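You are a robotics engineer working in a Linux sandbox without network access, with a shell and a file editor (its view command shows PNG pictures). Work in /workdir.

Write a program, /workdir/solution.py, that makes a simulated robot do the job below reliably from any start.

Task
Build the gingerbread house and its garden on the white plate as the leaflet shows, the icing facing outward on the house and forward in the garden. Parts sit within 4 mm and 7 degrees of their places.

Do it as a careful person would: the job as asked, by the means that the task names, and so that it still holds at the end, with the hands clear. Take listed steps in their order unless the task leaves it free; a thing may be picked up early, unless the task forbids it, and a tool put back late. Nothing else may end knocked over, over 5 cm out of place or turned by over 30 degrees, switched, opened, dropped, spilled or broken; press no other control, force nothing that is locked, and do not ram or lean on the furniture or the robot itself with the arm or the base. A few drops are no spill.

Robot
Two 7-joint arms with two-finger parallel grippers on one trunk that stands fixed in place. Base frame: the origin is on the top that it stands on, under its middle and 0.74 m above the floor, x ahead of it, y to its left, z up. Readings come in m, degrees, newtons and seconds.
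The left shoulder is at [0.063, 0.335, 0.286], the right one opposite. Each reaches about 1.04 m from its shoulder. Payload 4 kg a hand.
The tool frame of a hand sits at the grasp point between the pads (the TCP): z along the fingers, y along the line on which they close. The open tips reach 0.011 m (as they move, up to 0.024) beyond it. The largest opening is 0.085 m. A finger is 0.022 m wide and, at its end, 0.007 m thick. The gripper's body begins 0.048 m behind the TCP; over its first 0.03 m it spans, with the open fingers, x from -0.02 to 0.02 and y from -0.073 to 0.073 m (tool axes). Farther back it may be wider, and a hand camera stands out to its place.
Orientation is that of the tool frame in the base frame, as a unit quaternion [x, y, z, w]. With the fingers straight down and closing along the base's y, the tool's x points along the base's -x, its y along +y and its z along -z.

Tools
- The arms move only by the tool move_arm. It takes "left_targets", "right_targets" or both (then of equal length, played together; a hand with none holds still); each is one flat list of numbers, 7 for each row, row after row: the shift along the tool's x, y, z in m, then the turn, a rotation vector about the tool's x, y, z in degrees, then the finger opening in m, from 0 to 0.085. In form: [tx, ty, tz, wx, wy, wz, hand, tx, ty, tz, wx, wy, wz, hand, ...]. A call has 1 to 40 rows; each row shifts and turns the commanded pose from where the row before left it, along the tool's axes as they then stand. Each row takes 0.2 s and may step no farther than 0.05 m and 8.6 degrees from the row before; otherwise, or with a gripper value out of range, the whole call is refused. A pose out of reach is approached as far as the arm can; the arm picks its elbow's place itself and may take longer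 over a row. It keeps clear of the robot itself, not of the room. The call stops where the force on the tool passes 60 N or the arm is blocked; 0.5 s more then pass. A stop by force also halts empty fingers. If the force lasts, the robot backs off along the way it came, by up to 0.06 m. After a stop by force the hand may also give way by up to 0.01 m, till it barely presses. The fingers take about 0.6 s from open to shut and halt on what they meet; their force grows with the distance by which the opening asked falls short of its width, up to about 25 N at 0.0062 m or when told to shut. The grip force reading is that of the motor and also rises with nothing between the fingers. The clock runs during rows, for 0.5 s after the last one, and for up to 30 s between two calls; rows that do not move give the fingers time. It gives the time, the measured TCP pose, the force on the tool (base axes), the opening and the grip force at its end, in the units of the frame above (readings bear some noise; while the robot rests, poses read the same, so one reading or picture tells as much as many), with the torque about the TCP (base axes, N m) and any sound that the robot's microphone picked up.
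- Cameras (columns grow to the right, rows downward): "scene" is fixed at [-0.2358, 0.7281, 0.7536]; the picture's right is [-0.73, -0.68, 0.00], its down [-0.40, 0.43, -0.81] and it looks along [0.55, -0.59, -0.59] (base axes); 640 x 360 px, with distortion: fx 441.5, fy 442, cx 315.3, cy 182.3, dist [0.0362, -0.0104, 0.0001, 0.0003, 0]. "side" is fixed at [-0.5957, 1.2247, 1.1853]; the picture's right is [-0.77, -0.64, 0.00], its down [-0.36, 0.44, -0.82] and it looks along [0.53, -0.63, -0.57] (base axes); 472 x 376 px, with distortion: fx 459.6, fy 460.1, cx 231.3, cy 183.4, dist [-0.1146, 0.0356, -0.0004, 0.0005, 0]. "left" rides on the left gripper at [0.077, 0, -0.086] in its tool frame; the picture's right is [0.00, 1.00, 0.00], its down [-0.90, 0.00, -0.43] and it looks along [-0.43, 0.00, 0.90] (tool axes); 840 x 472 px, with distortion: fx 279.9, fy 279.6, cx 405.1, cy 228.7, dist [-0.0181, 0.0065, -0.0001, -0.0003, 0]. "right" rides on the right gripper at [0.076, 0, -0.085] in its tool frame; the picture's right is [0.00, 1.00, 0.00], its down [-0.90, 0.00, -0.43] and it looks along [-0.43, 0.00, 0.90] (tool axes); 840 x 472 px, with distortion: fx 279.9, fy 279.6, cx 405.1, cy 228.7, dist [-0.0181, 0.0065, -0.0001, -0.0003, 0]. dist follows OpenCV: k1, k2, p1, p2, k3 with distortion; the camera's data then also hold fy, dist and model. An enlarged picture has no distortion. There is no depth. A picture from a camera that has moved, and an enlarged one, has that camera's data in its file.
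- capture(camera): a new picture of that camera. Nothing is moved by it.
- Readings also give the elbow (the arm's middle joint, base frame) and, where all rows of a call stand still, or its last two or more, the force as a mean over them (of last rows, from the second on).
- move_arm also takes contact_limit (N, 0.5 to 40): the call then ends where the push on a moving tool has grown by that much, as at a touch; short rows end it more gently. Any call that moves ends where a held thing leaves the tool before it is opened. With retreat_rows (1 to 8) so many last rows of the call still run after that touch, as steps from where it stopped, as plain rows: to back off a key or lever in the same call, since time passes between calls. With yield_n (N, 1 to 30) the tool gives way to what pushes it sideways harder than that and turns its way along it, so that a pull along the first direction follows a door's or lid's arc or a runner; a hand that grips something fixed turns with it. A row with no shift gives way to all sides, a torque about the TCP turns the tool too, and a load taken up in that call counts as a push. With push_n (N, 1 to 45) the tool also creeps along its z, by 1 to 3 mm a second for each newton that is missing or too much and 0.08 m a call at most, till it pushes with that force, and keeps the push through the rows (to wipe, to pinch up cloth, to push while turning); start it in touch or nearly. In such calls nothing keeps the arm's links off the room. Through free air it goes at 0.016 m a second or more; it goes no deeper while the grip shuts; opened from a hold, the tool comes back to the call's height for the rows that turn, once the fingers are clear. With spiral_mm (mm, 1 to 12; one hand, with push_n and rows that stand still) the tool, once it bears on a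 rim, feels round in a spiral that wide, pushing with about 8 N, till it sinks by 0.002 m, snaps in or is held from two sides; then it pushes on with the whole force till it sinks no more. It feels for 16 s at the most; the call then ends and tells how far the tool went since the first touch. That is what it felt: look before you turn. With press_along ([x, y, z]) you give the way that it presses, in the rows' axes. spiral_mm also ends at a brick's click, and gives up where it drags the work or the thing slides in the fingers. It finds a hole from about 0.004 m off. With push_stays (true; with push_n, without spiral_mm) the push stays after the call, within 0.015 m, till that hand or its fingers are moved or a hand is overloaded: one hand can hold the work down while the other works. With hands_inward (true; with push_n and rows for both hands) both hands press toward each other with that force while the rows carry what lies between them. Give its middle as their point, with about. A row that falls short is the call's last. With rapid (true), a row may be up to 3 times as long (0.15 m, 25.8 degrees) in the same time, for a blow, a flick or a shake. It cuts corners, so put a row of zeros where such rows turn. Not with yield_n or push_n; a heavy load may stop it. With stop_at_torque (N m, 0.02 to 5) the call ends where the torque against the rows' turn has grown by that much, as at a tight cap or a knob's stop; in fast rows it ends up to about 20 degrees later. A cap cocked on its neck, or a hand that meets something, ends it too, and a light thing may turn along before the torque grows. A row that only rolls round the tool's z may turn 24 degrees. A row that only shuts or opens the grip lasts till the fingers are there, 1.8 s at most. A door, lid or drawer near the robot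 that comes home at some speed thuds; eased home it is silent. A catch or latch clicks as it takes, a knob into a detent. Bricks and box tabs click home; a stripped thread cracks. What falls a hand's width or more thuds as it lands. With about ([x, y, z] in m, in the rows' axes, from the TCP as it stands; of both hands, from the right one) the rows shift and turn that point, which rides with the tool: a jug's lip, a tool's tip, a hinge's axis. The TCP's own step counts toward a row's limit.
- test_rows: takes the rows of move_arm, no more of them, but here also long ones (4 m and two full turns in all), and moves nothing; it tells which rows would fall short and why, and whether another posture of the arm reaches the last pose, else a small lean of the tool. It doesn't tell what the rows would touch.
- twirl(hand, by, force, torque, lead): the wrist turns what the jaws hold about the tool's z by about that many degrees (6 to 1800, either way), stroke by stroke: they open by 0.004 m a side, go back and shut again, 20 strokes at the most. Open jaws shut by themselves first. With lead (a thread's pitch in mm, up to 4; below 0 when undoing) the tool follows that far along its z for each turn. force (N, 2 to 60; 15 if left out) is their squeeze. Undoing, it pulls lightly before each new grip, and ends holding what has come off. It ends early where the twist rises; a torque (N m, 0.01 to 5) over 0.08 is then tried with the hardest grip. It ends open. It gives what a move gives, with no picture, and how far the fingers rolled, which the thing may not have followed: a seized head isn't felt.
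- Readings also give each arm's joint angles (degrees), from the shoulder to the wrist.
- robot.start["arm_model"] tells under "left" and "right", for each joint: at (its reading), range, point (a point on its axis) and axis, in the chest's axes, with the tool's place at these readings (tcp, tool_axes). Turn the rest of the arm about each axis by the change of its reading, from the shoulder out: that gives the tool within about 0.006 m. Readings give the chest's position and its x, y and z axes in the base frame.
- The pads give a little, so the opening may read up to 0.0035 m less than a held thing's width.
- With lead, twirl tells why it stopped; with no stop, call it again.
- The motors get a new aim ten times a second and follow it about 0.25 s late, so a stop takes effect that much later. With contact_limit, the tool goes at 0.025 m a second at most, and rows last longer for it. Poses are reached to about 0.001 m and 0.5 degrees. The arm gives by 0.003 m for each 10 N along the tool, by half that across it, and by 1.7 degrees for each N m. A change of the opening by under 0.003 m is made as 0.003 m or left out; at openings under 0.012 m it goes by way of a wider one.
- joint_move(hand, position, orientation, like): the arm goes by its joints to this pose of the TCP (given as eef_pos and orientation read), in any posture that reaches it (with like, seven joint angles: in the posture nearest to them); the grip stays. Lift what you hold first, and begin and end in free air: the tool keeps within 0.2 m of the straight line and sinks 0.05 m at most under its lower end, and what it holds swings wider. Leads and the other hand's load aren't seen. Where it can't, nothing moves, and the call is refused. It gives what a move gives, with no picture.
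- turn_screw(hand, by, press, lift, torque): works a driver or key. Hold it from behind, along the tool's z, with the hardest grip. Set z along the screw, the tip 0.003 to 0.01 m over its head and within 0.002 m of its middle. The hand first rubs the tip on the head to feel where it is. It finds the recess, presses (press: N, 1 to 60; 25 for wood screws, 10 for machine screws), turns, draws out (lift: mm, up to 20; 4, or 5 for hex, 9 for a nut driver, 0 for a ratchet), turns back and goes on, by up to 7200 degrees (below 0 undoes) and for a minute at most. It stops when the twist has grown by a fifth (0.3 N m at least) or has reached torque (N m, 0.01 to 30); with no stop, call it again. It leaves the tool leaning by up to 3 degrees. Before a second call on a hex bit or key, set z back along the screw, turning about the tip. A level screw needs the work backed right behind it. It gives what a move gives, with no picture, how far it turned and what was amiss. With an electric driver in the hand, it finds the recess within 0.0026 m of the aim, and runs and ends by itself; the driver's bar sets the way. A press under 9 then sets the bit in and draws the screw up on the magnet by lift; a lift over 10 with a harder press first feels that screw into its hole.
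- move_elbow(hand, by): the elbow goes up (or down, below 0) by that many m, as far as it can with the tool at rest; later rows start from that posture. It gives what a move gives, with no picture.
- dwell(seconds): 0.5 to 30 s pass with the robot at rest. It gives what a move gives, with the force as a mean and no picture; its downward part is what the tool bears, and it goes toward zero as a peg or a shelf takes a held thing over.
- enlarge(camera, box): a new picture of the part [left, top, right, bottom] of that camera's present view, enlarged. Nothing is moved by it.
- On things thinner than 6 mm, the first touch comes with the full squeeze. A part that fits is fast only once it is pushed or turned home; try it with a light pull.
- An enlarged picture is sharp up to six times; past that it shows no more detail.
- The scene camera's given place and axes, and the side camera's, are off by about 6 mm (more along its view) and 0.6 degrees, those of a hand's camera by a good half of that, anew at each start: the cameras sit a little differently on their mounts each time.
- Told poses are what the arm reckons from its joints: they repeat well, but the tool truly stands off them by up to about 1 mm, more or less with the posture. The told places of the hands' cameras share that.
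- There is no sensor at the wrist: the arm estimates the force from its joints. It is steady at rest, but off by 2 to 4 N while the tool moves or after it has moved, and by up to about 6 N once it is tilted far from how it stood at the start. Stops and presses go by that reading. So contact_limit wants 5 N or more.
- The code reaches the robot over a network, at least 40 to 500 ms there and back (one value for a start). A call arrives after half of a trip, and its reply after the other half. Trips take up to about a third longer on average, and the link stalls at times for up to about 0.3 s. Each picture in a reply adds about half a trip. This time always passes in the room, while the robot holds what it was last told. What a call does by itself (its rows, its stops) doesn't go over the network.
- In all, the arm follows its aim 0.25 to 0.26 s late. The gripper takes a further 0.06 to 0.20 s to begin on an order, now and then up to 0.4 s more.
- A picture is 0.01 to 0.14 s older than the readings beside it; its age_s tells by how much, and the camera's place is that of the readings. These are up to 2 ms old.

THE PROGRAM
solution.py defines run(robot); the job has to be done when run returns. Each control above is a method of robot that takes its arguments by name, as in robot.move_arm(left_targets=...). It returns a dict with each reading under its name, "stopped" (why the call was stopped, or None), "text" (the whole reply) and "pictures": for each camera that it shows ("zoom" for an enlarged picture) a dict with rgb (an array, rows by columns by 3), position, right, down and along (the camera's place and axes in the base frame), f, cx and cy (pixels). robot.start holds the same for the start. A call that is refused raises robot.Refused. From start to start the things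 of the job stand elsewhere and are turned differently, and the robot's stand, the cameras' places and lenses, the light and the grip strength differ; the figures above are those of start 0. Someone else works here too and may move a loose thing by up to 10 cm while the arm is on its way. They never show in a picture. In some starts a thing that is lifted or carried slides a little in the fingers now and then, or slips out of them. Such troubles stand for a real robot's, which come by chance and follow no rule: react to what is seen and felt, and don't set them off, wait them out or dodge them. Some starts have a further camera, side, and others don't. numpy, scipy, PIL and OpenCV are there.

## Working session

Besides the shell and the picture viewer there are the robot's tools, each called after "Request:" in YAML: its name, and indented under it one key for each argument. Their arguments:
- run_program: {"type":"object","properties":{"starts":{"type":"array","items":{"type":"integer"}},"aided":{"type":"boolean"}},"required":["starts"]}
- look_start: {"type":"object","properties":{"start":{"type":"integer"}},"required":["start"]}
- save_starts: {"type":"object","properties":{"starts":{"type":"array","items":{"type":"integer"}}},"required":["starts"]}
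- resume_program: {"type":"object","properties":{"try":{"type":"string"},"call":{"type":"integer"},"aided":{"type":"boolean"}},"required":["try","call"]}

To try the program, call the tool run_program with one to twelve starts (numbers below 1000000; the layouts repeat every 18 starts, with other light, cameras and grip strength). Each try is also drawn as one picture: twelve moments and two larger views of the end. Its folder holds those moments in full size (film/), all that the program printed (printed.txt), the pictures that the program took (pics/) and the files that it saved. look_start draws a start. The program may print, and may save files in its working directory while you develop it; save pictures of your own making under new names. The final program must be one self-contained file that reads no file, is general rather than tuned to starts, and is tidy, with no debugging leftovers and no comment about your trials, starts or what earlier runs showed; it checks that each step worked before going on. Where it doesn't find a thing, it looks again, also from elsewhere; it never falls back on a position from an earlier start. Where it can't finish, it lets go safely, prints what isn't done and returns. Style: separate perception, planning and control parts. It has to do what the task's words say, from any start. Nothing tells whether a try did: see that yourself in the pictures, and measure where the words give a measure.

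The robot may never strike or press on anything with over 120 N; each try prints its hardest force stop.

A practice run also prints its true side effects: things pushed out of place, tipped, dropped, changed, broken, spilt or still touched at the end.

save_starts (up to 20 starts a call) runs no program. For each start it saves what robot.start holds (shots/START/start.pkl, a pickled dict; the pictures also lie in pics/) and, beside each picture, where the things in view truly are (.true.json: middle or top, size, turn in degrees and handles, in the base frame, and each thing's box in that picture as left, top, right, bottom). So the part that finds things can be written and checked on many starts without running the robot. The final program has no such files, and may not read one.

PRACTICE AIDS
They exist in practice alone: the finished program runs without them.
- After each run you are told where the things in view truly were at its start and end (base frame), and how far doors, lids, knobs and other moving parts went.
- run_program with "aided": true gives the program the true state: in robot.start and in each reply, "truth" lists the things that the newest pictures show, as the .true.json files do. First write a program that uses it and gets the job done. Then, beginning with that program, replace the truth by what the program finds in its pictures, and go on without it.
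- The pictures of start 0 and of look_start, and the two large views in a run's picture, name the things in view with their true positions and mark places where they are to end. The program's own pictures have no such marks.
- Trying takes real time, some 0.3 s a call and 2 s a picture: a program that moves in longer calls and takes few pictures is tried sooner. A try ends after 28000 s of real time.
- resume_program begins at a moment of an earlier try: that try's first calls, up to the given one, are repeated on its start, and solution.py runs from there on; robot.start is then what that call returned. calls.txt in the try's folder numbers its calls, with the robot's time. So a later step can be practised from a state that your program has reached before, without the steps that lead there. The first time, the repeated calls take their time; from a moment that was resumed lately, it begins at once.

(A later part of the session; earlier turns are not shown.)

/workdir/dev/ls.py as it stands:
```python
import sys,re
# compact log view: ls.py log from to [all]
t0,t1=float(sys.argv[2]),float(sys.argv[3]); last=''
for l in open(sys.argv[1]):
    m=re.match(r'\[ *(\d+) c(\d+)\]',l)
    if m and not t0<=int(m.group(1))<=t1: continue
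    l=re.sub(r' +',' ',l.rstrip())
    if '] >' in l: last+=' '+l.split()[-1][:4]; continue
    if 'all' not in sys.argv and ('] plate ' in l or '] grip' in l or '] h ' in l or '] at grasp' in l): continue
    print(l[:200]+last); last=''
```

Request:
run_program:
  starts: [36,37,38,39,40,41,42,43,44,45,46,47]
  aided: true

```text
start 36: the program ran to its end; ended at 1403 s after 917 calls; force stops 0; side effects: none; picture: runs/017_start36/film.png
truly, at the start (base frame, m): building plate middle [0.184, -0.012, 0.008], turned -90.0 degrees; door gable middle [0.318, 0.384, 0.063], turned -90.0 degrees; window gable middle [0.393, 0.384, 0.063], turned -90.0 degrees; side wall biscuit middle [0.249, 0.384, 0.037], turned -90.0 degrees; side wall biscuit middle [0.184, 0.384, 0.037], turned -90.0 degrees; biscuit tree middle [0.373, -0.221, 0.043], turned -90.0 degrees; biscuit tree middle [0.373, -0.306, 0.043], turned -90.0 degrees; gingerbread man middle [0.374, -0.391, 0.04], turned -90.0 degrees; biscuit fence middle [0.194, -0.227, 0.026], turned -90.0 degrees; biscuit fence middle [0.279, -0.227, 0.026], turned -90.0 degrees; roof biscuit middle [0.361, 0.249, 0.016], turned -90.0 degrees; roof biscuit middle [0.217, 0.249, 0.016], turned -90.0 degrees; candy stick middle [0.24, -0.402, 0.021], turned -90.0 degrees; red lollipop middle [0.336, -0.347, 0.014], turned 131.0 degrees; yellow lollipop middle [0.205, -0.327, 0.042], turned -90.0 degrees; yellow t-shirt middle [0.539, 0.03, 0.04], its own corners (two of the hem, then the upper outer ends) [[0.458, 0.035, 0.007], [0.534, 0.053, 0.006], [0.555, -0.068, 0.006], [0.478, 0.103, 0.008]], the middle of its top edge [0.631, -0.023, 0.007], 17% lying open
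truly, at the end (base frame, m): building plate middle [0.186, -0.012, 0.008], turned -90.0 degrees; door gable middle [0.166, -0.012, 0.063], turned -90.0 degrees; window gable middle [0.262, -0.012, 0.063], turned 90.0 degrees; side wall biscuit middle [0.215, 0.035, 0.037], turned 180.0 degrees; side wall biscuit middle [0.215, -0.058, 0.037], turned 0.0 degrees; biscuit tree middle [0.235, -0.108, 0.043], turned -90.0 degrees; biscuit tree middle [0.235, 0.084, 0.043], turned -90.0 degrees; gingerbread man middle [0.107, -0.011, 0.04], turned -90.0 degrees; biscuit fence middle [0.108, -0.085, 0.026], turned -90.0 degrees; biscuit fence middle [0.108, 0.061, 0.026], turned -90.0 degrees; roof biscuit middle [0.214, -0.05, 0.099], turned 90.0 degrees; roof biscuit middle [0.214, 0.026, 0.099], turned -90.0 degrees; candy stick middle [0.214, -0.012, 0.126], turned -90.0 degrees; red lollipop middle [0.166, 0.086, 0.042], turned -41.0 degrees; yellow lollipop middle [0.166, -0.11, 0.042], turned 160.0 degrees; leaflet middle [0.54, 0.41, 0.133], turned -90.0 degrees
The house and its garden are built.

start 37: the program ran to its end; ended at 1525 s after 772 calls; force stops 0; side effects: none; picture: runs/017_start37/film.png
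truly, at the start (base frame, m): building plate middle [0.283, -0.033, 0.008], turned -180.0 degrees; door gable middle [0.368, 0.334, 0.063], turned -90.0 degrees; window gable middle [0.443, 0.334, 0.063], turned -90.0 degrees; side wall biscuit middle [0.299, 0.334, 0.037], turned -90.0 degrees; side wall biscuit middle [0.234, 0.334, 0.037], turned -90.0 degrees; biscuit tree middle [0.423, -0.257, 0.043], turned -85.0 degrees; biscuit tree middle [0.43, -0.342, 0.043], turned -85.0 degrees; gingerbread man middle [0.437, -0.427, 0.04], turned -85.0 degrees; biscuit fence middle [0.245, -0.277, 0.026], turned -85.0 degrees; biscuit fence middle [0.33, -0.27, 0.026], turned -85.0 degrees; roof biscuit middle [0.411, 0.199, 0.016], turned -90.0 degrees; roof biscuit middle [0.267, 0.199, 0.016], turned -90.0 degrees; candy stick middle [0.305, -0.448, 0.021], turned -85.0 degrees; red lollipop middle [0.314, -0.408, 0.014], turned 141.0 degrees; yellow lollipop middle [0.263, -0.376, 0.042], turned -85.0 degrees; blue biscuit tray middle [0.336, -0.35, 0.01], turned -85.0 degrees
truly, at the end (base frame, m): building plate middle [0.283, -0.033, 0.008], turned -180.0 degrees; door gable middle [0.283, -0.013, 0.063], turned -180.0 degrees; window gable middle [0.283, -0.109, 0.063], turned 0.0 degrees; side wall biscuit middle [0.329, -0.06, 0.037], turned 90.0 degrees; side wall biscuit middle [0.237, -0.061, 0.037], turned -90.0 degrees; biscuit tree middle [0.378, -0.081, 0.043], turned 179.0 degrees; biscuit tree middle [0.186, -0.082, 0.043], turned -180.0 degrees; gingerbread man middle [0.282, 0.046, 0.04], turned -180.0 degrees; biscuit fence middle [0.209, 0.045, 0.026], turned 180.0 degrees; biscuit fence middle [0.355, 0.045, 0.026], turned 180.0 degrees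; roof biscuit middle [0.321, -0.061, 0.099], turned 180.0 degrees; roof biscuit middle [0.245, -0.061, 0.099], turned 0.0 degrees; candy stick middle [0.283, -0.061, 0.126], turned 0.0 degrees; red lollipop middle [0.38, -0.012, 0.042], turned -64.0 degrees; yellow lollipop middle [0.185, -0.011, 0.042], turned -27.0 degrees; leaflet middle [0.59, 0.36, 0.133], turned -90.0 degrees
The house and its garden are built.

start 38: the program ran to its end; ended at 1612 s after 911 calls; force stops 0; side effects: none; picture: runs/017_start38/film.png
truly, at the start (base frame, m): building plate middle [0.262, -0.007, 0.008], turned -86.0 degrees; door gable middle [0.368, 0.384, 0.063], turned -90.0 degrees; window gable middle [0.443, 0.384, 0.063], turned -90.0 degrees; side wall biscuit middle [0.299, 0.384, 0.037], turned -90.0 degrees; side wall biscuit middle [0.234, 0.384, 0.037], turned -90.0 degrees; biscuit tree middle [0.407, -0.244, 0.043], turned -98.0 degrees; biscuit tree middle [0.395, -0.329, 0.043], turned -98.0 degrees; gingerbread man middle [0.382, -0.413, 0.04], turned -98.0 degrees; biscuit fence middle [0.23, -0.223, 0.026], turned -98.0 degrees; biscuit fence middle [0.314, -0.236, 0.026], turned -98.0 degrees; roof biscuit middle [0.411, 0.249, 0.016], turned -90.0 degrees; roof biscuit middle [0.267, 0.249, 0.016], turned -90.0 degrees; candy stick middle [0.249, -0.403, 0.021], turned -98.0 degrees; red lollipop middle [0.258, -0.36, 0.014], turned 82.0 degrees; yellow lollipop middle [0.225, -0.324, 0.042], turned -98.0 degrees; yellow t-shirt middle [0.589, 0.03, 0.04], its own corners (two of the hem, then the upper outer ends) [[0.508, 0.035, 0.007], [0.584, 0.053, 0.006], [0.605, -0.068, 0.006], [0.528, 0.103, 0.008]], the middle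 of its top edge [0.681, -0.023, 0.007], 17% lying open
truly, at the end (base frame, m): building plate middle [0.262, -0.007, 0.008], turned -86.0 degrees; door gable middle [0.242, -0.008, 0.063], turned -86.0 degrees; window gable middle [0.338, -0.002, 0.063], turned 93.0 degrees; side wall biscuit middle [0.293, -0.052, 0.037], turned 4.0 degrees; side wall biscuit middle [0.287, 0.042, 0.037], turned -176.0 degrees; biscuit tree middle [0.304, 0.092, 0.043], turned -85.0 degrees; biscuit tree middle [0.317, -0.1, 0.043], turned -86.0 degrees; gingerbread man middle [0.183, -0.012, 0.04], turned -86.0 degrees; biscuit fence middle [0.189, -0.085, 0.026], turned -86.0 degrees; biscuit fence middle [0.18, 0.06, 0.026], turned -86.0 degrees; roof biscuit middle [0.293, -0.043, 0.099], turned 93.0 degrees; roof biscuit middle [0.287, 0.033, 0.099], turned -87.0 degrees; candy stick middle [0.29, -0.005, 0.126], turned -87.0 degrees; red lollipop middle [0.236, 0.09, 0.042], turned 76.0 degrees; yellow lollipop middle [0.246, -0.104, 0.042], turned -132.0 degrees; leaflet middle [0.594, 0.413, 0.133], turned -91.0 degrees
Setback: the fingers did not get hold of the red lollipop
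The house and its garden are built.

start 39: the program ran to its end; ended at 1582 s after 818 calls; force stops 0; side effects: none; picture: runs/017_start39/film.png
truly, at the start (base frame, m): building plate middle [0.268, 0.02, 0.008], turned 7.0 degrees; door gable middle [0.368, 0.384, 0.063], turned -90.0 degrees; window gable middle [0.443, 0.384, 0.063], turned -90.0 degrees; side wall biscuit middle [0.299, 0.384, 0.037], turned -90.0 degrees; side wall biscuit middle [0.234, 0.384, 0.037], turned -90.0 degrees; biscuit tree middle [0.405, -0.252, 0.043], turned -98.0 degrees; biscuit tree middle [0.393, -0.336, 0.043], turned -98.0 degrees; gingerbread man middle [0.382, -0.421, 0.04], turned -98.0 degrees; biscuit fence middle [0.227, -0.233, 0.026], turned -98.0 degrees; biscuit fence middle [0.312, -0.244, 0.026], turned -98.0 degrees; roof biscuit middle [0.411, 0.249, 0.016], turned -90.0 degrees; roof biscuit middle [0.267, 0.249, 0.016], turned -90.0 degrees; candy stick middle [0.248, -0.412, 0.021], turned -98.0 degrees; red lollipop middle [0.276, -0.369, 0.014], turned -17.0 degrees; yellow lollipop middle [0.224, -0.333, 0.042], turned -98.0 degrees; yellow t-shirt middle [0.589, 0.03, 0.04], its own corners (two of the hem, then the upper outer ends) [[0.508, 0.035, 0.007], [0.584, 0.053, 0.006], [0.605, -0.068, 0.006], [0.528, 0.103, 0.008]], the middle of its top edge [0.681, -0.023, 0.007], 17% lying open
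truly, at the end (base frame, m): building plate middle [0.268, 0.02, 0.008], turned 7.0 degrees; door gable middle [0.271, 0.0, 0.063], turned 7.0 degrees; window gable middle [0.26, 0.095, 0.063], turned -173.0 degrees; side wall biscuit middle [0.311, 0.054, 0.037], turned 97.0 degrees; side wall biscuit middle [0.219, 0.042, 0.037], turned -83.0 degrees; biscuit tree middle [0.358, 0.08, 0.043], turned 6.0 degrees; biscuit tree middle [0.167, 0.057, 0.043], turned 6.0 degrees; gingerbread man middle [0.278, -0.059, 0.04], turned 6.0 degrees; biscuit fence middle [0.35, -0.049, 0.026], turned 7.0 degrees; biscuit fence middle [0.205, -0.066, 0.026], turned 7.0 degrees; roof biscuit middle [0.303, 0.053, 0.099], turned -173.0 degrees; roof biscuit middle [0.227, 0.043, 0.099], turned -173.0 degrees; candy stick middle [0.265, 0.049, 0.126], turned 7.0 degrees; red lollipop middle [0.173, -0.011, 0.042], turned 150.0 degrees; yellow lollipop middle [0.368, 0.011, 0.042], turned -131.0 degrees; leaflet middle [0.601, 0.413, 0.133], turned -91.0 degrees
Not done: door gable

start 40: the program ran to its end; ended at 1213 s after 738 calls; force stops 0; side effects: none; picture: runs/017_start40/film.png
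truly, at the start (base frame, m): building plate middle [0.309, -0.017, 0.008], turned -87.0 degrees; door gable middle [0.368, 0.384, 0.063], turned -90.0 degrees; window gable middle [0.443, 0.384, 0.063], turned -90.0 degrees; side wall biscuit middle [0.299, 0.384, 0.037], turned -90.0 degrees; side wall biscuit middle [0.234, 0.384, 0.037], turned -90.0 degrees; biscuit tree middle [0.394, -0.231, 0.043], turned -91.0 degrees; biscuit tree middle [0.393, -0.316, 0.043], turned -91.0 degrees; gingerbread man middle [0.393, -0.401, 0.04], turned -91.0 degrees; biscuit fence middle [0.215, -0.234, 0.026], turned -91.0 degrees; biscuit fence middle [0.3, -0.235, 0.026], turned -91.0 degrees; roof biscuit middle [0.411, 0.249, 0.016], turned -90.0 degrees; roof biscuit middle [0.267, 0.249, 0.016], turned -90.0 degrees; candy stick middle [0.259, -0.409, 0.021], turned -91.0 degrees; red lollipop middle [0.331, -0.34, 0.014], turned -19.0 degrees; yellow lollipop middle [0.224, -0.334, 0.042], turned -91.0 degrees; yellow t-shirt middle [0.589, 0.03, 0.04], its own corners (two of the hem, then the upper outer ends) [[0.508, 0.035, 0.007], [0.584, 0.053, 0.006], [0.605, -0.068, 0.006], [0.528, 0.103, 0.008]], the middle of its top edge [0.681, -0.023, 0.007], 17% lying open
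truly, at the end (base frame, m): building plate middle [0.309, -0.017, 0.008], turned -87.0 degrees; door gable middle [0.289, -0.018, 0.063], turned -88.0 degrees; window gable middle [0.385, -0.014, 0.063], turned 93.0 degrees; side wall biscuit middle [0.339, -0.063, 0.037], turned 3.0 degrees; side wall biscuit middle [0.335, 0.03, 0.037], turned -177.0 degrees; biscuit tree middle [0.353, 0.08, 0.043], turned -87.0 degrees; biscuit tree middle [0.362, -0.111, 0.043], turned -86.0 degrees; gingerbread man middle [0.23, -0.021, 0.04], turned -87.0 degrees; biscuit fence middle [0.235, -0.093, 0.026], turned -88.0 degrees; biscuit fence middle [0.228, 0.052, 0.026], turned -88.0 degrees; roof biscuit middle [0.336, 0.022, 0.099], turned -88.0 degrees; roof biscuit middle [0.339, -0.054, 0.099], turned 92.0 degrees; candy stick middle [0.338, -0.016, 0.126], turned -88.0 degrees; red lollipop middle [0.282, 0.081, 0.042], turned -171.0 degrees; yellow lollipop middle [0.293, -0.114, 0.042], turned 166.0 degrees; leaflet middle [0.59, 0.41, 0.133], turned -90.0 degrees
The house and its garden are built.

start 41: the program ran to its end; ended at 1402 s after 854 calls; force stops 0; side effects: none; picture: runs/017_start41/film.png
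truly, at the start (base frame, m): building plate middle [0.317, 0.014, 0.008], turned -91.0 degrees; door gable middle [0.368, 0.384, 0.063], turned -90.0 degrees; window gable middle [0.443, 0.384, 0.063], turned -90.0 degrees; side wall biscuit middle [0.299, 0.384, 0.037], turned -90.0 degrees; side wall biscuit middle [0.234, 0.384, 0.037], turned -90.0 degrees; biscuit tree middle [0.419, -0.261, 0.043], turned -103.0 degrees; biscuit tree middle [0.4, -0.343, 0.043], turned -103.0 degrees; gingerbread man middle [0.382, -0.426, 0.04], turned -103.0 degrees; biscuit fence middle [0.243, -0.226, 0.026], turned -103.0 degrees; biscuit fence middle [0.326, -0.245, 0.026], turned -103.0 degrees; roof biscuit middle [0.411, 0.249, 0.016], turned -90.0 degrees; roof biscuit middle [0.267, 0.249, 0.016], turned -90.0 degrees; candy stick middle [0.249, -0.407, 0.021], turned -103.0 degrees; red lollipop middle [0.287, -0.263, 0.014], turned 24.0 degrees; yellow lollipop middle [0.231, -0.326, 0.042], turned -103.0 degrees; yellow t-shirt middle [0.589, 0.03, 0.04], its own corners (two of the hem, then the upper outer ends) [[0.508, 0.035, 0.007], [0.584, 0.053, 0.006], [0.605, -0.068, 0.006], [0.528, 0.103, 0.008]], the middle of its top edge [0.681, -0.023, 0.007], 17% lying open
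truly, at the end (base frame, m): building plate middle [0.317, 0.014, 0.008], turned -91.0 degrees; door gable middle [0.297, 0.014, 0.063], turned -91.0 degrees; window gable middle [0.393, 0.013, 0.063], turned 89.0 degrees; side wall biscuit middle [0.345, -0.033, 0.037], turned 0.0 degrees; side wall biscuit middle [0.346, 0.06, 0.037], turned 179.0 degrees; biscuit tree middle [0.367, 0.109, 0.043], turned -89.0 degrees; biscuit tree middle [0.364, -0.083, 0.043], turned -90.0 degrees; gingerbread man middle [0.237, 0.014, 0.04], turned -90.0 degrees; biscuit fence middle [0.238, -0.058, 0.026], turned -90.0 degrees; biscuit fence middle [0.24, 0.088, 0.026], turned -91.0 degrees; roof biscuit middle [0.345, -0.024, 0.099], turned 89.0 degrees; roof biscuit middle [0.345, 0.052, 0.099], turned -91.0 degrees; candy stick middle [0.345, 0.014, 0.126], turned -91.0 degrees; red lollipop middle [0.298, 0.112, 0.042], turned 32.0 degrees; yellow lollipop middle [0.296, -0.087, 0.042], turned -102.0 degrees; leaflet middle [0.59, 0.41, 0.133], turned -90.0 degrees
Setback: the fingers did not get hold of the red lollipop
The house and its garden are built.

start 42: the program ran to its end; ended at 2101 s after 1064 calls; force stops 0; side effects: none; picture: runs/017_start42/film.png
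truly, at the start (base frame, m): building plate middle [0.299, -0.039, 0.008], turned -2.0 degrees; door gable middle [0.368, 0.334, 0.063], turned -90.0 degrees; window gable middle [0.443, 0.334, 0.063], turned -90.0 degrees; side wall biscuit middle [0.299, 0.334, 0.037], turned -90.0 degrees; side wall biscuit middle [0.234, 0.334, 0.037], turned -90.0 degrees; biscuit tree middle [0.391, -0.259, 0.043], turned -89.0 degrees; biscuit tree middle [0.392, -0.344, 0.043], turned -89.0 degrees; gingerbread man middle [0.393, -0.429, 0.04], turned -89.0 degrees; biscuit fence middle [0.213, -0.266, 0.026], turned -89.0 degrees; biscuit fence middle [0.298, -0.265, 0.026], turned -89.0 degrees; roof biscuit middle [0.411, 0.199, 0.016], turned -90.0 degrees; roof biscuit middle [0.267, 0.199, 0.016], turned -90.0 degrees; candy stick middle [0.259, -0.44, 0.021], turned -89.0 degrees; red lollipop middle [0.265, -0.4, 0.014], turned 99.0 degrees; yellow lollipop middle [0.224, -0.366, 0.042], turned -89.0 degrees; yellow t-shirt middle [0.589, -0.02, 0.04], its own corners (two of the hem, then the upper outer ends) [[0.508, -0.015, 0.007], [0.584, 0.003, 0.006], [0.605, -0.118, 0.006], [0.528, 0.053, 0.008]], the middle of its top edge [0.681, -0.073, 0.007], 17% lying open
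truly, at the end (base frame, m): building plate middle [0.299, -0.04, 0.008], turned -2.0 degrees; door gable middle [0.298, -0.06, 0.063], turned -2.0 degrees; window gable middle [0.302, 0.036, 0.063], turned 178.0 degrees; side wall biscuit middle [0.254, -0.01, 0.037], turned -92.0 degrees; side wall biscuit middle [0.347, -0.013, 0.037], turned 88.0 degrees; biscuit tree middle [0.205, 0.012, 0.043], turned -3.0 degrees; biscuit tree middle [0.397, 0.005, 0.043], turned -2.0 degrees; gingerbread man middle [0.296, -0.119, 0.04], turned -2.0 degrees; biscuit fence middle [0.223, -0.115, 0.026], turned -2.0 degrees; biscuit fence middle [0.369, -0.12, 0.026], turned -2.0 degrees; roof biscuit middle [0.262, -0.01, 0.099], turned -2.0 degrees; roof biscuit middle [0.338, -0.013, 0.099], turned -2.0 degrees; candy stick middle [0.3, -0.012, 0.126], turned -2.0 degrees; red lollipop middle [0.2, -0.056, 0.042], turned 24.0 degrees; yellow lollipop middle [0.396, -0.063, 0.042], turned -148.0 degrees; leaflet middle [0.59, 0.36, 0.133], turned -90.0 degrees
Setback: the fingers did not get hold of the red lollipop
The house and its garden are built.

start 43: the program ran to its end; ended at 1790 s after 969 calls; force stops 0; side effects: none; picture: runs/017_start43/film.png
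truly, at the start (base frame, m): building plate middle [0.264, -0.049, 0.008], turned -91.0 degrees; door gable middle [0.318, 0.334, 0.063], turned -90.0 degrees; window gable middle [0.393, 0.334, 0.063], turned -90.0 degrees; side wall biscuit middle [0.249, 0.334, 0.037], turned -90.0 degrees; side wall biscuit middle [0.184, 0.334, 0.037], turned -90.0 degrees; biscuit tree middle [0.38, -0.26, 0.043], turned -92.0 degrees; biscuit tree middle [0.377, -0.345, 0.043], turned -92.0 degrees; gingerbread man middle [0.375, -0.43, 0.04], turned -92.0 degrees; biscuit fence middle [0.201, -0.26, 0.026], turned -92.0 degrees; biscuit fence middle [0.286, -0.262, 0.026], turned -92.0 degrees; roof biscuit middle [0.361, 0.199, 0.016], turned -90.0 degrees; roof biscuit middle [0.217, 0.199, 0.016], turned -90.0 degrees; candy stick middle [0.241, -0.436, 0.021], turned -92.0 degrees; red lollipop middle [0.34, -0.295, 0.014], turned 62.0 degrees; yellow lollipop middle [0.208, -0.36, 0.042], turned -92.0 degrees; yellow t-shirt middle [0.539, -0.02, 0.04], its own corners (two of the hem, then the upper outer ends) [[0.458, -0.015, 0.007], [0.534, 0.003, 0.006], [0.555, -0.118, 0.006], [0.478, 0.053, 0.008]], the middle of its top edge [0.631, -0.073, 0.007], 17% lying open
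truly, at the end (base frame, m): building plate middle [0.264, -0.049, 0.008], turned -91.0 degrees; door gable middle [0.244, -0.048, 0.063], turned -91.0 degrees; window gable middle [0.34, -0.05, 0.063], turned 89.0 degrees; side wall biscuit middle [0.292, -0.095, 0.037], turned -1.0 degrees; side wall biscuit middle [0.293, -0.003, 0.037], turned 179.0 degrees; biscuit tree middle [0.311, -0.145, 0.043], turned -90.0 degrees; biscuit tree middle [0.315, 0.046, 0.043], turned -90.0 degrees; gingerbread man middle [0.185, -0.047, 0.04], turned -91.0 degrees; biscuit fence middle [0.187, 0.026, 0.026], turned -91.0 degrees; biscuit fence middle [0.185, -0.12, 0.026], turned -91.0 degrees; roof biscuit middle [0.292, -0.011, 0.099], turned -91.0 degrees; roof biscuit middle [0.292, -0.087, 0.099], turned 89.0 degrees; candy stick middle [0.293, -0.049, 0.126], turned -91.0 degrees; red lollipop middle [0.246, 0.05, 0.042], turned -43.0 degrees; yellow lollipop middle [0.242, -0.146, 0.042], turned 146.0 degrees; leaflet middle [0.54, 0.36, 0.133], turned -90.0 degrees
Setback: it found no way there; nothing moved
The house and its garden are built.

start 44: the program ran to its end; ended at 1281 s after 760 calls; force stops 0; side effects: none; picture: runs/017_start44/film.png
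truly, at the start (base frame, m): building plate middle [0.228, -0.002, 0.008], turned 103.0 degrees; door gable middle [0.368, 0.384, 0.063], turned -90.0 degrees; window gable middle [0.443, 0.384, 0.063], turned -90.0 degrees; side wall biscuit middle [0.299, 0.384, 0.037], turned -90.0 degrees; side wall biscuit middle [0.234, 0.384, 0.037], turned -90.0 degrees; biscuit tree middle [0.385, -0.233, 0.043], turned -88.0 degrees; biscuit tree middle [0.388, -0.318, 0.043], turned -88.0 degrees; gingerbread man middle [0.391, -0.403, 0.04], turned -88.0 degrees; biscuit fence middle [0.206, -0.245, 0.026], turned -88.0 degrees; biscuit fence middle [0.291, -0.242, 0.026], turned -88.0 degrees; roof biscuit middle [0.411, 0.249, 0.016], turned -90.0 degrees; roof biscuit middle [0.267, 0.249, 0.016], turned -90.0 degrees; candy stick middle [0.258, -0.418, 0.021], turned -88.0 degrees; red lollipop middle [0.318, -0.336, 0.014], turned 180.0 degrees; yellow lollipop middle [0.22, -0.345, 0.042], turned -88.0 degrees; yellow t-shirt middle [0.589, 0.03, 0.04], its own corners (two of the hem, then the upper outer ends) [[0.508, 0.035, 0.007], [0.584, 0.053, 0.006], [0.605, -0.068, 0.006], [0.528, 0.103, 0.008]], the middle of its top edge [0.681, -0.023, 0.007], 17% lying open
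truly, at the end (base frame, m): building plate middle [0.229, -0.002, 0.008], turned 103.0 degrees; door gable middle [0.248, 0.002, 0.063], turned 103.0 degrees; window gable middle [0.155, -0.019, 0.063], turned -77.0 degrees; side wall biscuit middle [0.19, 0.037, 0.037], turned -167.0 degrees; side wall biscuit middle [0.212, -0.054, 0.037], turned 13.0 degrees; biscuit tree middle [0.203, -0.106, 0.043], turned 102.0 degrees; biscuit tree middle [0.16, 0.08, 0.043], turned 104.0 degrees; gingerbread man middle [0.306, 0.016, 0.04], turned 103.0 degrees; biscuit fence middle [0.321, -0.056, 0.026], turned 103.0 degrees; biscuit fence middle [0.288, 0.087, 0.026], turned 103.0 degrees; roof biscuit middle [0.21, -0.045, 0.099], turned 103.0 degrees; roof biscuit middle [0.193, 0.029, 0.099], turned -77.0 degrees; candy stick middle [0.202, -0.008, 0.126], turned -77.0 degrees; red lollipop middle [0.27, -0.093, 0.042], turned -21.0 degrees; yellow lollipop middle [0.225, 0.098, 0.042], turned -110.0 degrees; leaflet middle [0.59, 0.41, 0.133], turned -90.0 degrees
Not done: roof

start 45: the program ran to its end; ended at 1564 s after 844 calls; force stops 0; side effects: none; picture: runs/017_start45/film.png
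truly, at the start (base frame, m): building plate middle [0.275, 0.008, 0.008], turned -82.0 degrees; door gable middle [0.368, 0.384, 0.063], turned -90.0 degrees; window gable middle [0.443, 0.384, 0.063], turned -90.0 degrees; side wall biscuit middle [0.299, 0.384, 0.037], turned -90.0 degrees; side wall biscuit middle [0.234, 0.384, 0.037], turned -90.0 degrees; biscuit tree middle [0.403, -0.212, 0.043], turned -91.0 degrees; biscuit tree middle [0.401, -0.297, 0.043], turned -91.0 degrees; gingerbread man middle [0.4, -0.382, 0.04], turned -91.0 degrees; biscuit fence middle [0.224, -0.214, 0.026], turned -91.0 degrees; biscuit fence middle [0.309, -0.215, 0.026], turned -91.0 degrees; roof biscuit middle [0.411, 0.249, 0.016], turned -90.0 degrees; roof biscuit middle [0.267, 0.249, 0.016], turned -90.0 degrees; candy stick middle [0.266, -0.39, 0.021], turned -91.0 degrees; red lollipop middle [0.369, -0.26, 0.014], turned -77.0 degrees; yellow lollipop middle [0.232, -0.314, 0.042], turned -91.0 degrees; yellow t-shirt middle [0.589, 0.03, 0.04], its own corners (two of the hem, then the upper outer ends) [[0.508, 0.035, 0.007], [0.584, 0.053, 0.006], [0.605, -0.068, 0.006], [0.528, 0.103, 0.008]], the middle of its top edge [0.681, -0.023, 0.007], 17% lying open
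truly, at the end (base frame, m): building plate middle [0.275, 0.008, 0.008], turned -82.0 degrees; door gable middle [0.255, 0.005, 0.063], turned -82.0 degrees; window gable middle [0.35, 0.019, 0.063], turned 98.0 degrees; side wall biscuit middle [0.309, -0.035, 0.037], turned 8.0 degrees; side wall biscuit middle [0.296, 0.058, 0.037], turned -172.0 degrees; biscuit tree middle [0.336, -0.08, 0.043], turned -83.0 degrees; biscuit tree middle [0.309, 0.109, 0.043], turned -83.0 degrees; gingerbread man middle [0.196, -0.004, 0.04], turned -82.0 degrees; biscuit fence middle [0.207, -0.075, 0.026], turned -82.0 degrees; biscuit fence middle [0.187, 0.069, 0.026], turned -82.0 degrees; roof biscuit middle [0.298, 0.05, 0.099], turned -82.0 degrees; roof biscuit middle [0.307, -0.026, 0.099], turned 98.0 degrees; candy stick middle [0.302, 0.012, 0.126], turned -82.0 degrees; red lollipop middle [0.241, 0.102, 0.042], turned 168.0 degrees; yellow lollipop middle [0.267, -0.091, 0.042], turned -111.0 degrees; leaflet middle [0.59, 0.41, 0.133], turned -90.0 degrees
The house and its garden are built.

start 46: the program ran to its end; ended at 1419 s after 829 calls; force stops 0; side effects: none; picture: runs/017_start46/film.png
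truly, at the start (base frame, m): building plate middle [0.23, -0.028, 0.008], turned 91.0 degrees; door gable middle [0.318, 0.334, 0.063], turned -90.0 degrees; window gable middle [0.393, 0.334, 0.063], turned -90.0 degrees; side wall biscuit middle [0.249, 0.334, 0.037], turned -90.0 degrees; side wall biscuit middle [0.184, 0.334, 0.037], turned -90.0 degrees; biscuit tree middle [0.383, -0.281, 0.043], turned -94.0 degrees; biscuit tree middle [0.377, -0.366, 0.043], turned -94.0 degrees; gingerbread man middle [0.372, -0.45, 0.04], turned -94.0 degrees; biscuit fence middle [0.204, -0.274, 0.026], turned -94.0 degrees; biscuit fence middle [0.289, -0.28, 0.026], turned -94.0 degrees; roof biscuit middle [0.361, 0.199, 0.016], turned -90.0 degrees; roof biscuit middle [0.217, 0.199, 0.016], turned -90.0 degrees; candy stick middle [0.238, -0.452, 0.021], turned -94.0 degrees; red lollipop middle [0.253, -0.3, 0.014], turned -148.0 degrees; yellow lollipop middle [0.208, -0.375, 0.042], turned -94.0 degrees; blue biscuit tray middle [0.284, -0.36, 0.01], turned -94.0 degrees
truly, at the end (base frame, m): building plate middle [0.23, -0.028, 0.008], turned 91.0 degrees; door gable middle [0.25, -0.028, 0.063], turned 91.0 degrees; window gable middle [0.154, -0.03, 0.063], turned -89.0 degrees; side wall biscuit middle [0.201, 0.018, 0.037], turned -179.0 degrees; side wall biscuit middle [0.203, -0.075, 0.037], turned 1.0 degrees; biscuit tree middle [0.183, -0.125, 0.043], turned 90.0 degrees; biscuit tree middle [0.179, 0.067, 0.043], turned 92.0 degrees; gingerbread man middle [0.372, -0.45, 0.04], turned -94.0 degrees; biscuit fence middle [0.204, -0.274, 0.026], turned -94.0 degrees; biscuit fence middle [0.289, -0.28, 0.026], turned -94.0 degrees; roof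 biscuit middle [0.202, -0.067, 0.099], turned 91.0 degrees; roof biscuit middle [0.2, 0.009, 0.099], turned -89.0 degrees; candy stick middle [0.203, -0.029, 0.126], turned -89.0 degrees; red lollipop middle [0.231, -0.144, 0.023], turned 80.0 degrees; yellow lollipop middle [0.25, 0.071, 0.042], turned -85.0 degrees; leaflet middle [0.547, 0.356, 0.133], turned -90.0 degrees
Setback: no way was found to bring the red lollipop to its place
Setback: the red lollipop does not go into its place
Setback: the red lollipop does not keep still in the fingers
Setback: the red lollipop is not seen in the fingers
Setback: the red lollipop is not seen in the fingers
Not done: red lollipop, fence, fence, gingerbread man

start 47: the program ran to its end; ended at 1752 s after 1034 calls; force stops 0; side effects: none; picture: runs/017_start47/film.png
truly, at the start (base frame, m): building plate middle [0.211, -0.05, 0.008], turned 102.0 degrees; door gable middle [0.318, 0.334, 0.063], turned -90.0 degrees; window gable middle [0.393, 0.334, 0.063], turned -90.0 degrees; side wall biscuit middle [0.249, 0.334, 0.037], turned -90.0 degrees; side wall biscuit middle [0.184, 0.334, 0.037], turned -90.0 degrees; biscuit tree middle [0.381, -0.274, 0.043], turned -90.0 degrees; biscuit tree middle [0.38, -0.359, 0.043], turned -90.0 degrees; gingerbread man middle [0.38, -0.444, 0.04], turned -90.0 degrees; biscuit fence middle [0.202, -0.278, 0.026], turned -90.0 degrees; biscuit fence middle [0.287, -0.278, 0.026], turned -90.0 degrees; roof biscuit middle [0.361, 0.199, 0.016], turned -90.0 degrees; roof biscuit middle [0.217, 0.199, 0.016], turned -90.0 degrees; candy stick middle [0.246, -0.453, 0.021], turned -90.0 degrees; red lollipop middle [0.341, -0.355, 0.014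], turned 138.0 degrees; yellow lollipop middle [0.211, -0.378, 0.042], turned -90.0 degrees; yellow t-shirt middle [0.539, -0.02, 0.04], its own corners (two of the hem, then the upper outer ends) [[0.458, -0.015, 0.007], [0.534, 0.003, 0.006], [0.555, -0.118, 0.006], [0.478, 0.053, 0.008]], the middle of its top edge [0.631, -0.073, 0.007], 17% lying open
truly, at the end (base frame, m): building plate middle [0.211, -0.05, 0.008], turned 102.0 degrees; door gable middle [0.23, -0.045, 0.063], turned 102.0 degrees; window gable middle [0.137, -0.066, 0.063], turned -78.0 degrees; side wall biscuit middle [0.174, -0.01, 0.037], turned -168.0 degrees; side wall biscuit middle [0.193, -0.101, 0.037], turned 12.0 degrees; biscuit tree middle [0.184, -0.154, 0.043], turned 101.0 degrees; biscuit tree middle [0.143, 0.033, 0.043], turned 102.0 degrees; gingerbread man middle [0.289, -0.033, 0.04], turned 103.0 degrees; biscuit fence middle [0.272, 0.037, 0.026], turned 102.0 degrees; biscuit fence middle [0.303, -0.104, 0.026], turned 102.0 degrees; roof biscuit middle [0.192, -0.093, 0.099], turned 102.0 degrees; roof biscuit middle [0.175, -0.018, 0.099], turned -78.0 degrees; candy stick middle [0.184, -0.055, 0.126], turned -78.0 degrees; red lollipop middle [0.251, -0.141, 0.042], turned 135.0 degrees; yellow lollipop middle [0.21, 0.05, 0.042], turned -90.0 degrees; leaflet middle [0.54, 0.36, 0.133], turned -90.0 degrees
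The house and its garden are built.
```

```bash
cd /workdir; for d in runs/017_*; do echo -n "$d "; ls -l --time-style=full-iso $d/k001_view.jpg $d/log.txt | awk '{printf "%s ", substr($7,1,8)}'; tail -1 $d/log.txt | cut -c1-60; done; du -sh runs; df -h /workdir | tail -1; grep -E "TROUBLE|STOPPED|TEXT|REFUSED|REOPEN" runs/017_*/log.txt | cut -c10-230
```

```text
runs/017_start36 17:38:59 18:18:47 [1403 c917] END []
runs/017_start37 17:39:26 18:20:48 [1525 c772] END []
runs/017_start38 17:39:23 18:22:13 [1612 c911] END []
runs/017_start39 17:39:22 18:20:36 [1582 c818] END ['door gable']
runs/017_start40 17:39:00 18:12:12 [1213 c738] END []
runs/017_start41 17:39:48 18:18:11 [1402 c854] END []
runs/017_start42 17:39:49 18:33:48 [2101 c1064] END []
runs/017_start43 17:39:00 18:25:46 [1790 c969] END []
runs/017_start44 17:39:22 18:12:36 [1281 c760] END ['roof']
runs/017_start45 17:39:54 18:19:51 [1564 c844] END []
runs/017_start46 17:39:00 18:21:49 [1419 c829] END ['red lollipop', 'fence', 'fence', 'gingerbr
runs/017_start47 17:39:46 18:26:02 [1752 c1034] END []
5.2G	runs
/dev/vda        252G  6.8G   75G   9% /
start36/log.txt:[ 336 c203] REOPEN side wall
start36/log.txt:[ 490 c301] REOPEN door gable
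start38/log.txt:[ 445 c250] REOPEN door gable
start38/log.txt:[1082 c627] TROUBLE the fingers did not get hold of the red lollipop
start39/log.txt:[1451 c758] REOPEN red lollipop
start41/log.txt:[ 970 c604] TROUBLE the fingers did not get hold of the red lollipop
start42/log.txt:[ 280 c124] REOPEN window gable
start42/log.txt:[ 653 c322] REOPEN door gable
start42/log.txt:[1361 c703] TROUBLE the fingers did not get hold of the red lollipop
start42/log.txt:[1511 c757] STOPPED left stopped in row 4 (left hand): the held thing left the tool; the commanded pose is now the measured one [-0.8 -0.2 -1.2]
start42/log.txt:[1883 c955] REOPEN yellow lollipop
start42/log.txt:[1883 c955] REOPEN red lollipop
start43/log.txt:[ 230 c103] REOPEN window gable
start43/log.txt:[ 568 c297] REOPEN door gable
start43/log.txt:[1568 c861] REFUSED joint_move it found no way there; nothing moved {'position': array([ 0.12, -0.02,  0.34]), 'like': array([102.38,  13.22,   0.  ,  94.98,  24.45,  93.66, -10.75])}
start43/log.txt:[1568 c861] TROUBLE it found no way there; nothing moved
start43/log.txt:[1660 c903] REOPEN yellow lollipop
start44/log.txt:[ 208 c104] REOPEN window gable
start45/log.txt:[1437 c778] REOPEN candy stick
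start46/log.txt:[ 887 c545] TROUBLE no way was found to bring the red lollipop to its place
start46/log.txt:[1205 c721] TROUBLE the red lollipop does not go into its place
start46/log.txt:[1279 c755] TROUBLE the red lollipop does not keep still in the fingers
start46/log.txt:[1335 c793] TROUBLE the red lollipop is not seen in the fingers
start46/log.txt:[1379 c813] TROUBLE the red lollipop is not seen in the fingers
start47/log.txt:[ 214 c107] REOPEN window gable
start47/log.txt:[ 317 c169] REOPEN window gable
start47/log.txt:[ 420 c230] REOPEN window gable
start47/log.txt:[ 519 c290] REOPEN window gable
```

```bash
cd /workdir && for d in runs/017_*; do awk -v d=${d#runs/017_start} '/\] +part q/{last=$0} /> k/{k=$NF} /\] +inspect/{ins[++n]=$0; lp[n]=last} /REOPEN/{name=$0; sub(/.*REOPEN /,"",name); for(i=n;i>0;i--) if(index(ins[i],name)){ if(n-i<14 && prevk!=k) print d, lp[i]; print d, ins[i], k; break}; prevk=k}' $d/log.txt; done | sed 's/  */ /g' | cut -c1-200; grep -h "inspect" runs/017_start39/log.txt | grep -v ">" | tail -14 | sed 's/  */ /g'
```

```text
36 [ 312 c190] part q 1.00 [(86, 86), (104, 104)] [ 5.81 -0.23 6.2 -0.7 -8.82 0.35] from seat [ 3.97 -0.5 6.2 -0.73 -8.8 0.01]
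36 [ 336 c203] inspect side wall q 0.98 n 338 [ 3.87 0.47 6.42 0.06 -8.79 0.07] k063_inspect
36 [ 460 c286] part q 0.94 [(173, 178), (132, 145)] [10.62 -0.15 6.15 -0.01 -7.1 -0.03] from seat [11.19 0.04 6.32 -0.02 -7.1 -0.04]
36 [ 490 c301] inspect door gable q 0.91 n 450 [11.4 0.03 6.39 0.09 -7.09 0.24] k095_inspect
38 [ 408 c232] part q 0.92 [(83, 91), (134, 145)] [11.18 -0.42 6.24 -0.12 -7.13 -0.24] from seat [11.14 -0.28 6.34 -0.09 -7.13 -0.22]
38 [ 445 c250] inspect door gable q 0.93 n 389 [11.12 0.01 6.01 0.13 -6.99 -0.19] k075_inspect
39 [1410 c740] part q 0.93 [(68, 75), (70, 73)] [ 0.72 0.4 1.29 0.21 -0.65 -0.14] from seat [ 0.56 0.26 0.91 0.22 -0.63 -0.17]
39 [1451 c758] inspect red lollipop q 0.88 n 303 [-0.42 -1.66 1.27 -6.05 0.45 0.1 ] k213_inspect
42 [ 239 c106] part q 0.85 [(193, 197), (108, 156)] [-10.72 -0. 7.16 -0.04 6.53 0.22] from seat [-10.97 -0.18 7.02 0.01 6.53 0.22]
42 [ 280 c124] inspect window gable q 0.93 n 577 [-11.31 0.12 6.44 0.06 7.08 0.2 ] k041_inspect
42 [ 609 c304] part q 0.70 [(141, 170), (35, 80)] [ 2.05 -0.47 5.6 -0.29 0. 0.1 ] from seat [ 1.98 -0.5 5.47 -0.29 -0.01 0.07]
42 [ 653 c322] inspect door gable q 0.90 n 458 [11.1 -0.01 6.37 0.07 -7.08 -0.01] k097_inspect
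42 [1846 c938] part q 0.97 [(83, 86), (64, 65)] [ 0.01 -0.14 0.67 -0.03 -0.1 0.47] from seat [ 0.2 -0.05 0.64 -0.01 -0.11 0.48]
42 [1883 c955] inspect yellow lollipop q 0.85 n 306 [ -0.92 0.65 1.11 -5.01 0.48 149.97] k274_inspect
42 [1883 c955] inspect red lollipop q 0.90 n 304 [ 0.7 1.37 0.85 -3.9 0.86 47.24] k274_inspect
43 [ 195 c87] part q 0.95 [(127, 128), (131, 144)] [11.71 0.17 6.85 2.63 -6.96 0.04] from seat [11.8 0.2 6.49 2.67 -7. 0. ]
43 [ 230 c103] inspect window gable q 0.96 n 592 [11.75 0.01 6.22 2.52 -7.05 -0.01] k035_inspect
43 [ 532 c281] part q 0.90 [(104, 118), (142, 155)] [11.51 -0.69 6.06 -0.35 -6.99 0.03] from seat [11.38 -0.72 6.28 -0.34 -6.97 0.02]
43 [ 568 c297] inspect door gable q 0.92 n 414 [11.89 -0.12 6.19 0.06 -7.23 0.09] k091_inspect
43 [1550 c851] part q 0.97 [(72, 75), (80, 81)] [-1.13 0.33 1.1 0.41 0.59 -0.29] from seat [-0.64 0.41 1.1 0.4 0.58 -0.29]
43 [1660 c903] inspect yellow lollipop q 0.90 n 316 [-0.58 0.39 1.1 2.3 -4.5 0.51] k249_inspect
44 [ 169 c85] part q 0.94 [(194, 204), (146, 156)] [10.89 -0.23 6.63 -0.02 -6.83 0.17] from seat [11.1 0.03 6.54 -0.02 -6.87 0.12]
44 [ 208 c104] inspect window gable q 0.97 n 573 [11.07 0.23 6.69 -0.05 -6.95 0.16] k035_inspect
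45 [1396 c759] part q 0.89 [(63, 71), (69, 78)] [-0.96 -0.48 -0.45 0.11 0.87 0.05] from seat [-0.6 -0.38 -0.55 0.12 0.87 0.03]
45 [1437 c778] inspect candy stick q 0.61 n 648 [ 0.49 -0.58 3.23 0.59 0.22 0.12] k225_inspect
47 [ 176 c90] part q 0.93 [(204, 211), (145, 164)] [10.58 0.04 6.36 -0.03 -6.87 -0.08] from seat [10.57 -0.04 6.47 0.02 -6.87 -0.1 ]
47 [ 214 c107] inspect window gable q 0.95 n 573 [10.5 0.07 6.45 0.05 -6.93 -0.06] k035_inspect
47 [ 281 c153] part q 0.89 [(176, 183), (133, 163)] [10.66 -0.26 6.32 -0.09 -7. -0.15] from seat [10.78 -0.29 6.3 -0.08 -7. -0.18]
47 [ 317 c169] inspect window gable q 0.96 n 573 [10.45 -0.01 6.5 0.06 -6.9 -0.23] k055_inspect
47 [ 383 c214] part q 0.88 [(178, 187), (134, 167)] [10.67 0.04 6.49 -0.1 -6.99 0.17] from seat [10.68 -0.07 6.33 -0.07 -7.02 0.19]
47 [ 420 c230] inspect window gable q 0.96 n 528 [10.34 0.32 6.57 0.06 -6.86 0.21] k075_inspect
47 [ 483 c274] part q 0.89 [(176, 185), (133, 162)] [10.52 -0.61 6.43 -0.11 -6.99 -0.08] from seat [10.8 -0.35 6.31 -0.1 -7.03 -0.1 ]
47 [ 519 c290] inspect window gable q 0.96 n 528 [10.52 0.09 6.52 0.09 -6.92 -0.13] k095_inspect
[1572 c816] inspect window gable q 1.00 n 50 [-0.96 0.49 0.16 -0.18 -0.36 -0.67]
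[1572 c816] inspect side wall q 0.20 n 4 [0.08 0.25 0.17 0.17 0.05 0.38]
[1572 c816] inspect side wall q 0.30 n 14 [ 1.05 -0.15 -0.01 -0.11 -0.5 0.04]
[1572 c816] inspect door gable q 0.65 n 74 [ 0.22 0.08 3.15 -0.32 -1.07 0.07]
[1572 c816] inspect roof q 0.74 n 394 [-0. 0.35 0.13 0.09 -0.01 -0.32]
[1572 c816] inspect roof q 0.75 n 382 [ 0.42 0.08 -0.01 -0.03 -179.87 -0.18]
[1572 c816] inspect candy stick q 0.72 n 496 [ 0.89 0.07 0.25 0.02 23.6 178.42]
[1572 c816] inspect tree q 0.77 n 291 [ 0.63 0.18 0.41 0.08 -0.74 -0.27]
[1572 c816] inspect tree q 0.75 n 307 [-0.08 0.06 -0.09 -0.01 0.19 -0.71]
[1572 c816] inspect yellow lollipop q 0.93 n 306 [-0.86 0.93 1.41 1.21 0.28 0.01]
[1572 c816] inspect red lollipop q 0.92 n 299 [ 0.29 -0.56 1.02 -0.46 -0.34 -0.73]
[1572 c816] inspect fence q 0.98 n 257 [ 0.48 -0.79 -0.26 -1.17 0.02 -0.05]
[1572 c816] inspect fence q 0.95 n 270 [ 0.26 -0.47 -0.1 -0.86 -0.02 0.23]
[1572 c816] inspect gingerbread man q 0.96 n 210 [-0.27 -0.26 0.95 -0.44 0.17 -0.88]
```

```bash
cd /workdir && python3 dev/ls.py runs/017_start47/log.txt 150 178 all | grep -v "plate q" | cut -c1-175; echo; python3 dev/ls.py runs/017_start47/log.txt 560 600 all | grep -v "plate q\|grip" | cut -c1-175; echo;  python3 dev/ls.py runs/017_start36/log.txt 290 313 all | grep -v "plate q\|grip" | cut -c1-175
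```

```text
[ 156 c70] watcher True [0.2 0.05 0.16]
[ 156 c72] part q 0.94 [(199, 219), (180, 185)] [ 1.2 0.86 0.24 -0.15 -0.03 0.12] from seat [ 0.1 -0.52 152.27 -0.21 -0.01 -0. ] k018 k019
[ 162 c76] part q 0.96 [(211, 219), (190, 198)] [-0.84 -0.13 0.89 0.13 0.17 -0.27] from seat [-0.52 -0.07 28.02 -0.06 0.1 -0.29] k020 k021
[ 166 c80] part q 0.97 [(218, 222), (190, 197)] [ 0.32 0. -0.34 -0.13 -0.17 0.3 ] from seat [ 0.28 -0.38 13.99 0.01 -0.16 0.33] k022 k023
[ 168 c81] h 12.5 lag 0.4 push -0.4 [ 0.12 -0.25 0.39 0.01 -0.16 -0.08] F [-0.2 -0.9 0. ] g 6.7/2.3
[ 169 c82] h 9.7 lag 1.0 push 1.5 [ 0.64 0.03 0.99 0.08 -0.25 -0.08] F [-0.3 -0.8 1.9] g 6.7/2.4
[ 170 c83] h 7.5 lag 0.2 push 2.4 [ 0.19 0.05 0.19 0.01 -0.16 -0.08] F [-1.1 -0.2 2.8] g 6.7/2.1
[ 170 c85] part q 0.96 [(152, 158), (137, 142)] [ 8.16 -0.42 -0.06 0.02 -4.98 -0.02] from seat [ 8.27 -0.28 7.6 0.01 -5.13 -0.09] k024 k025
[ 172 c86] h 4.5 lag 1.5 push 2.5 [-0.15 0.13 1.54 0.03 0.17 -0.07] F [-0.6 0.2 5.3] g 7.0/2.6
[ 176 c90] part q 0.93 [(204, 211), (145, 164)] [10.58 0.04 6.36 -0.03 -6.87 -0.08] from seat [10.57 -0.04 6.47 0.02 -6.87 -0.1 ] k026 k027

[ 562 c318] part q 0.92 [(186, 199), (175, 195)] [ 0.59 0.22 0.3 0.01 -0.04 -0.07] from seat [-0.49 0.28 14.42 -0.02 0.16 -0.17] k102 k103
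[ 564 c319] h 12.5 lag 0.5 push -0.4 [ 0.26 0.3 0.52 -0.02 -0.01 0.31] F [ 0.4 -1. 0.2] g 6.7/1.5
[ 566 c320] h 9.7 lag -0.2 push -2.1 [ 0.19 0.42 -0.18 -0.02 -0.01 0.31] F [-1. -1. -1.5] g 6.7/2.2
[ 567 c321] h 7.5 lag 0.4 push -1.4 [-0.48 -0.55 0.42 -0.09 0.08 0.31] F [-0.8 -0.6 -0.8] g 6.7/1.9
[ 567 c323] part q 0.91 [(177, 184), (117, 139)] [-0.19 0.35 -0.73 0.12 0. -0.19] from seat [-0.46 -0.4 7.33 0.01 0.06 0.13] k104 k105
[ 569 c324] h 4.5 lag 0.4 push -0.7 [ 0.26 -0.47 0.37 -0.03 -0.03 0.31] F [ 0.1 -1.7 -1.5] g 6.7/1.8
[ 570 c325] h 0.6 lag 0.4 push -0.4 [ 0.24 -0.61 0.37 -0.05 -0.02 -0.17] F [ 1.1 -1. -1.2] g 7.0/2.2
[ 574 c329] part q 0.94 [(198, 203), (133, 149)] [-0.43 -0.26 0.66 -0.03 0.02 -0.15] from seat [-0.38 -0.13 0.47 -0.01 -0.01 -0.15] k106 k107
[ 580 c332] STATE 1
[ 580 c332] == side wall by right cost 3.8
[ 598 c340] pick look q 1.00 n 146 [-1.21 -2.3 -0.01 0.08 0.01 0.14] k108
[ 600 c342] pick look q 0.99 n 146 [ 0.04 -0.26 -0.03 -0. -0.04 0.03] k109

[ 294 c169] watcher True [0. 0.26 0.2 ]
[ 294 c171] part q 0.97 [(119, 122), (116, 121)] [ 0.98 0.58 0.19 -0.02 0.27 -0.01] from seat [ -6.84 1.19 153.81 -0.19 0.35 -0.28] k046 k047
[ 300 c175] part q 1.00 [(118, 119), (141, 141)] [ 0.5 0.02 -1.23 -0.26 0.18 -0.14] from seat [-7.55 -0.35 26.56 -0.24 0.34 0.2 ] k048 k049
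[ 302 c179] part q 0.98 [(114, 119), (119, 119)] [-0.22 -0.64 -0.55 -0.36 -0.05 -0.06] from seat [-0.05 -0.55 14.35 -0.18 -0.04 -0.35] k050 k051
[ 304 c180] h 12.5 lag 0.2 push 0.2 [ 0.49 0.12 0.28 -0.29 -0.16 -0.34] F [ 0.2 -1. -1.9] g 6.7/2.4
[ 305 c181] h 9.7 lag 0.1 push 0.4 [-0.29 -0.03 0.12 -0. 0.07 0.09] F [ 1.2 -0.1 -1.7] g 6.7/2.1
[ 306 c182] h 7.5 lag -0.1 push 1.0 [-0.79 0.17 -0.08 -0. 0.07 0.09] F [-0.9 -0.2 -1.1] g 6.7/2.2
[ 306 c184] part q 1.00 [(117, 118), (84, 84)] [ 3.23 0.21 1.83 0.04 -3.48 0.21] from seat [ 2.46 0.05 9.03 0.05 -3.42 0.35] k052 k053
[ 307 c185] h 4.5 lag 0.7 push 1.1 [-0.48 0.2 0.71 -0.11 0.06 0.15] F [-1.9 -1.2 0. ] g 7.1/3.2
[ 308 c186] h 0.6 lag 0.9 push 3.1 [0.02 0.24 0.91 0. 0.06 0.14] F [-0.9 -0.5 2. ] g 6.7/2.5
[ 312 c190] part q 1.00 [(86, 86), (104, 104)] [ 5.81 -0.23 6.2 -0.7 -8.82 0.35] from seat [ 3.97 -0.5 6.2 -0.73 -8.8 0.01] k054 k055
```

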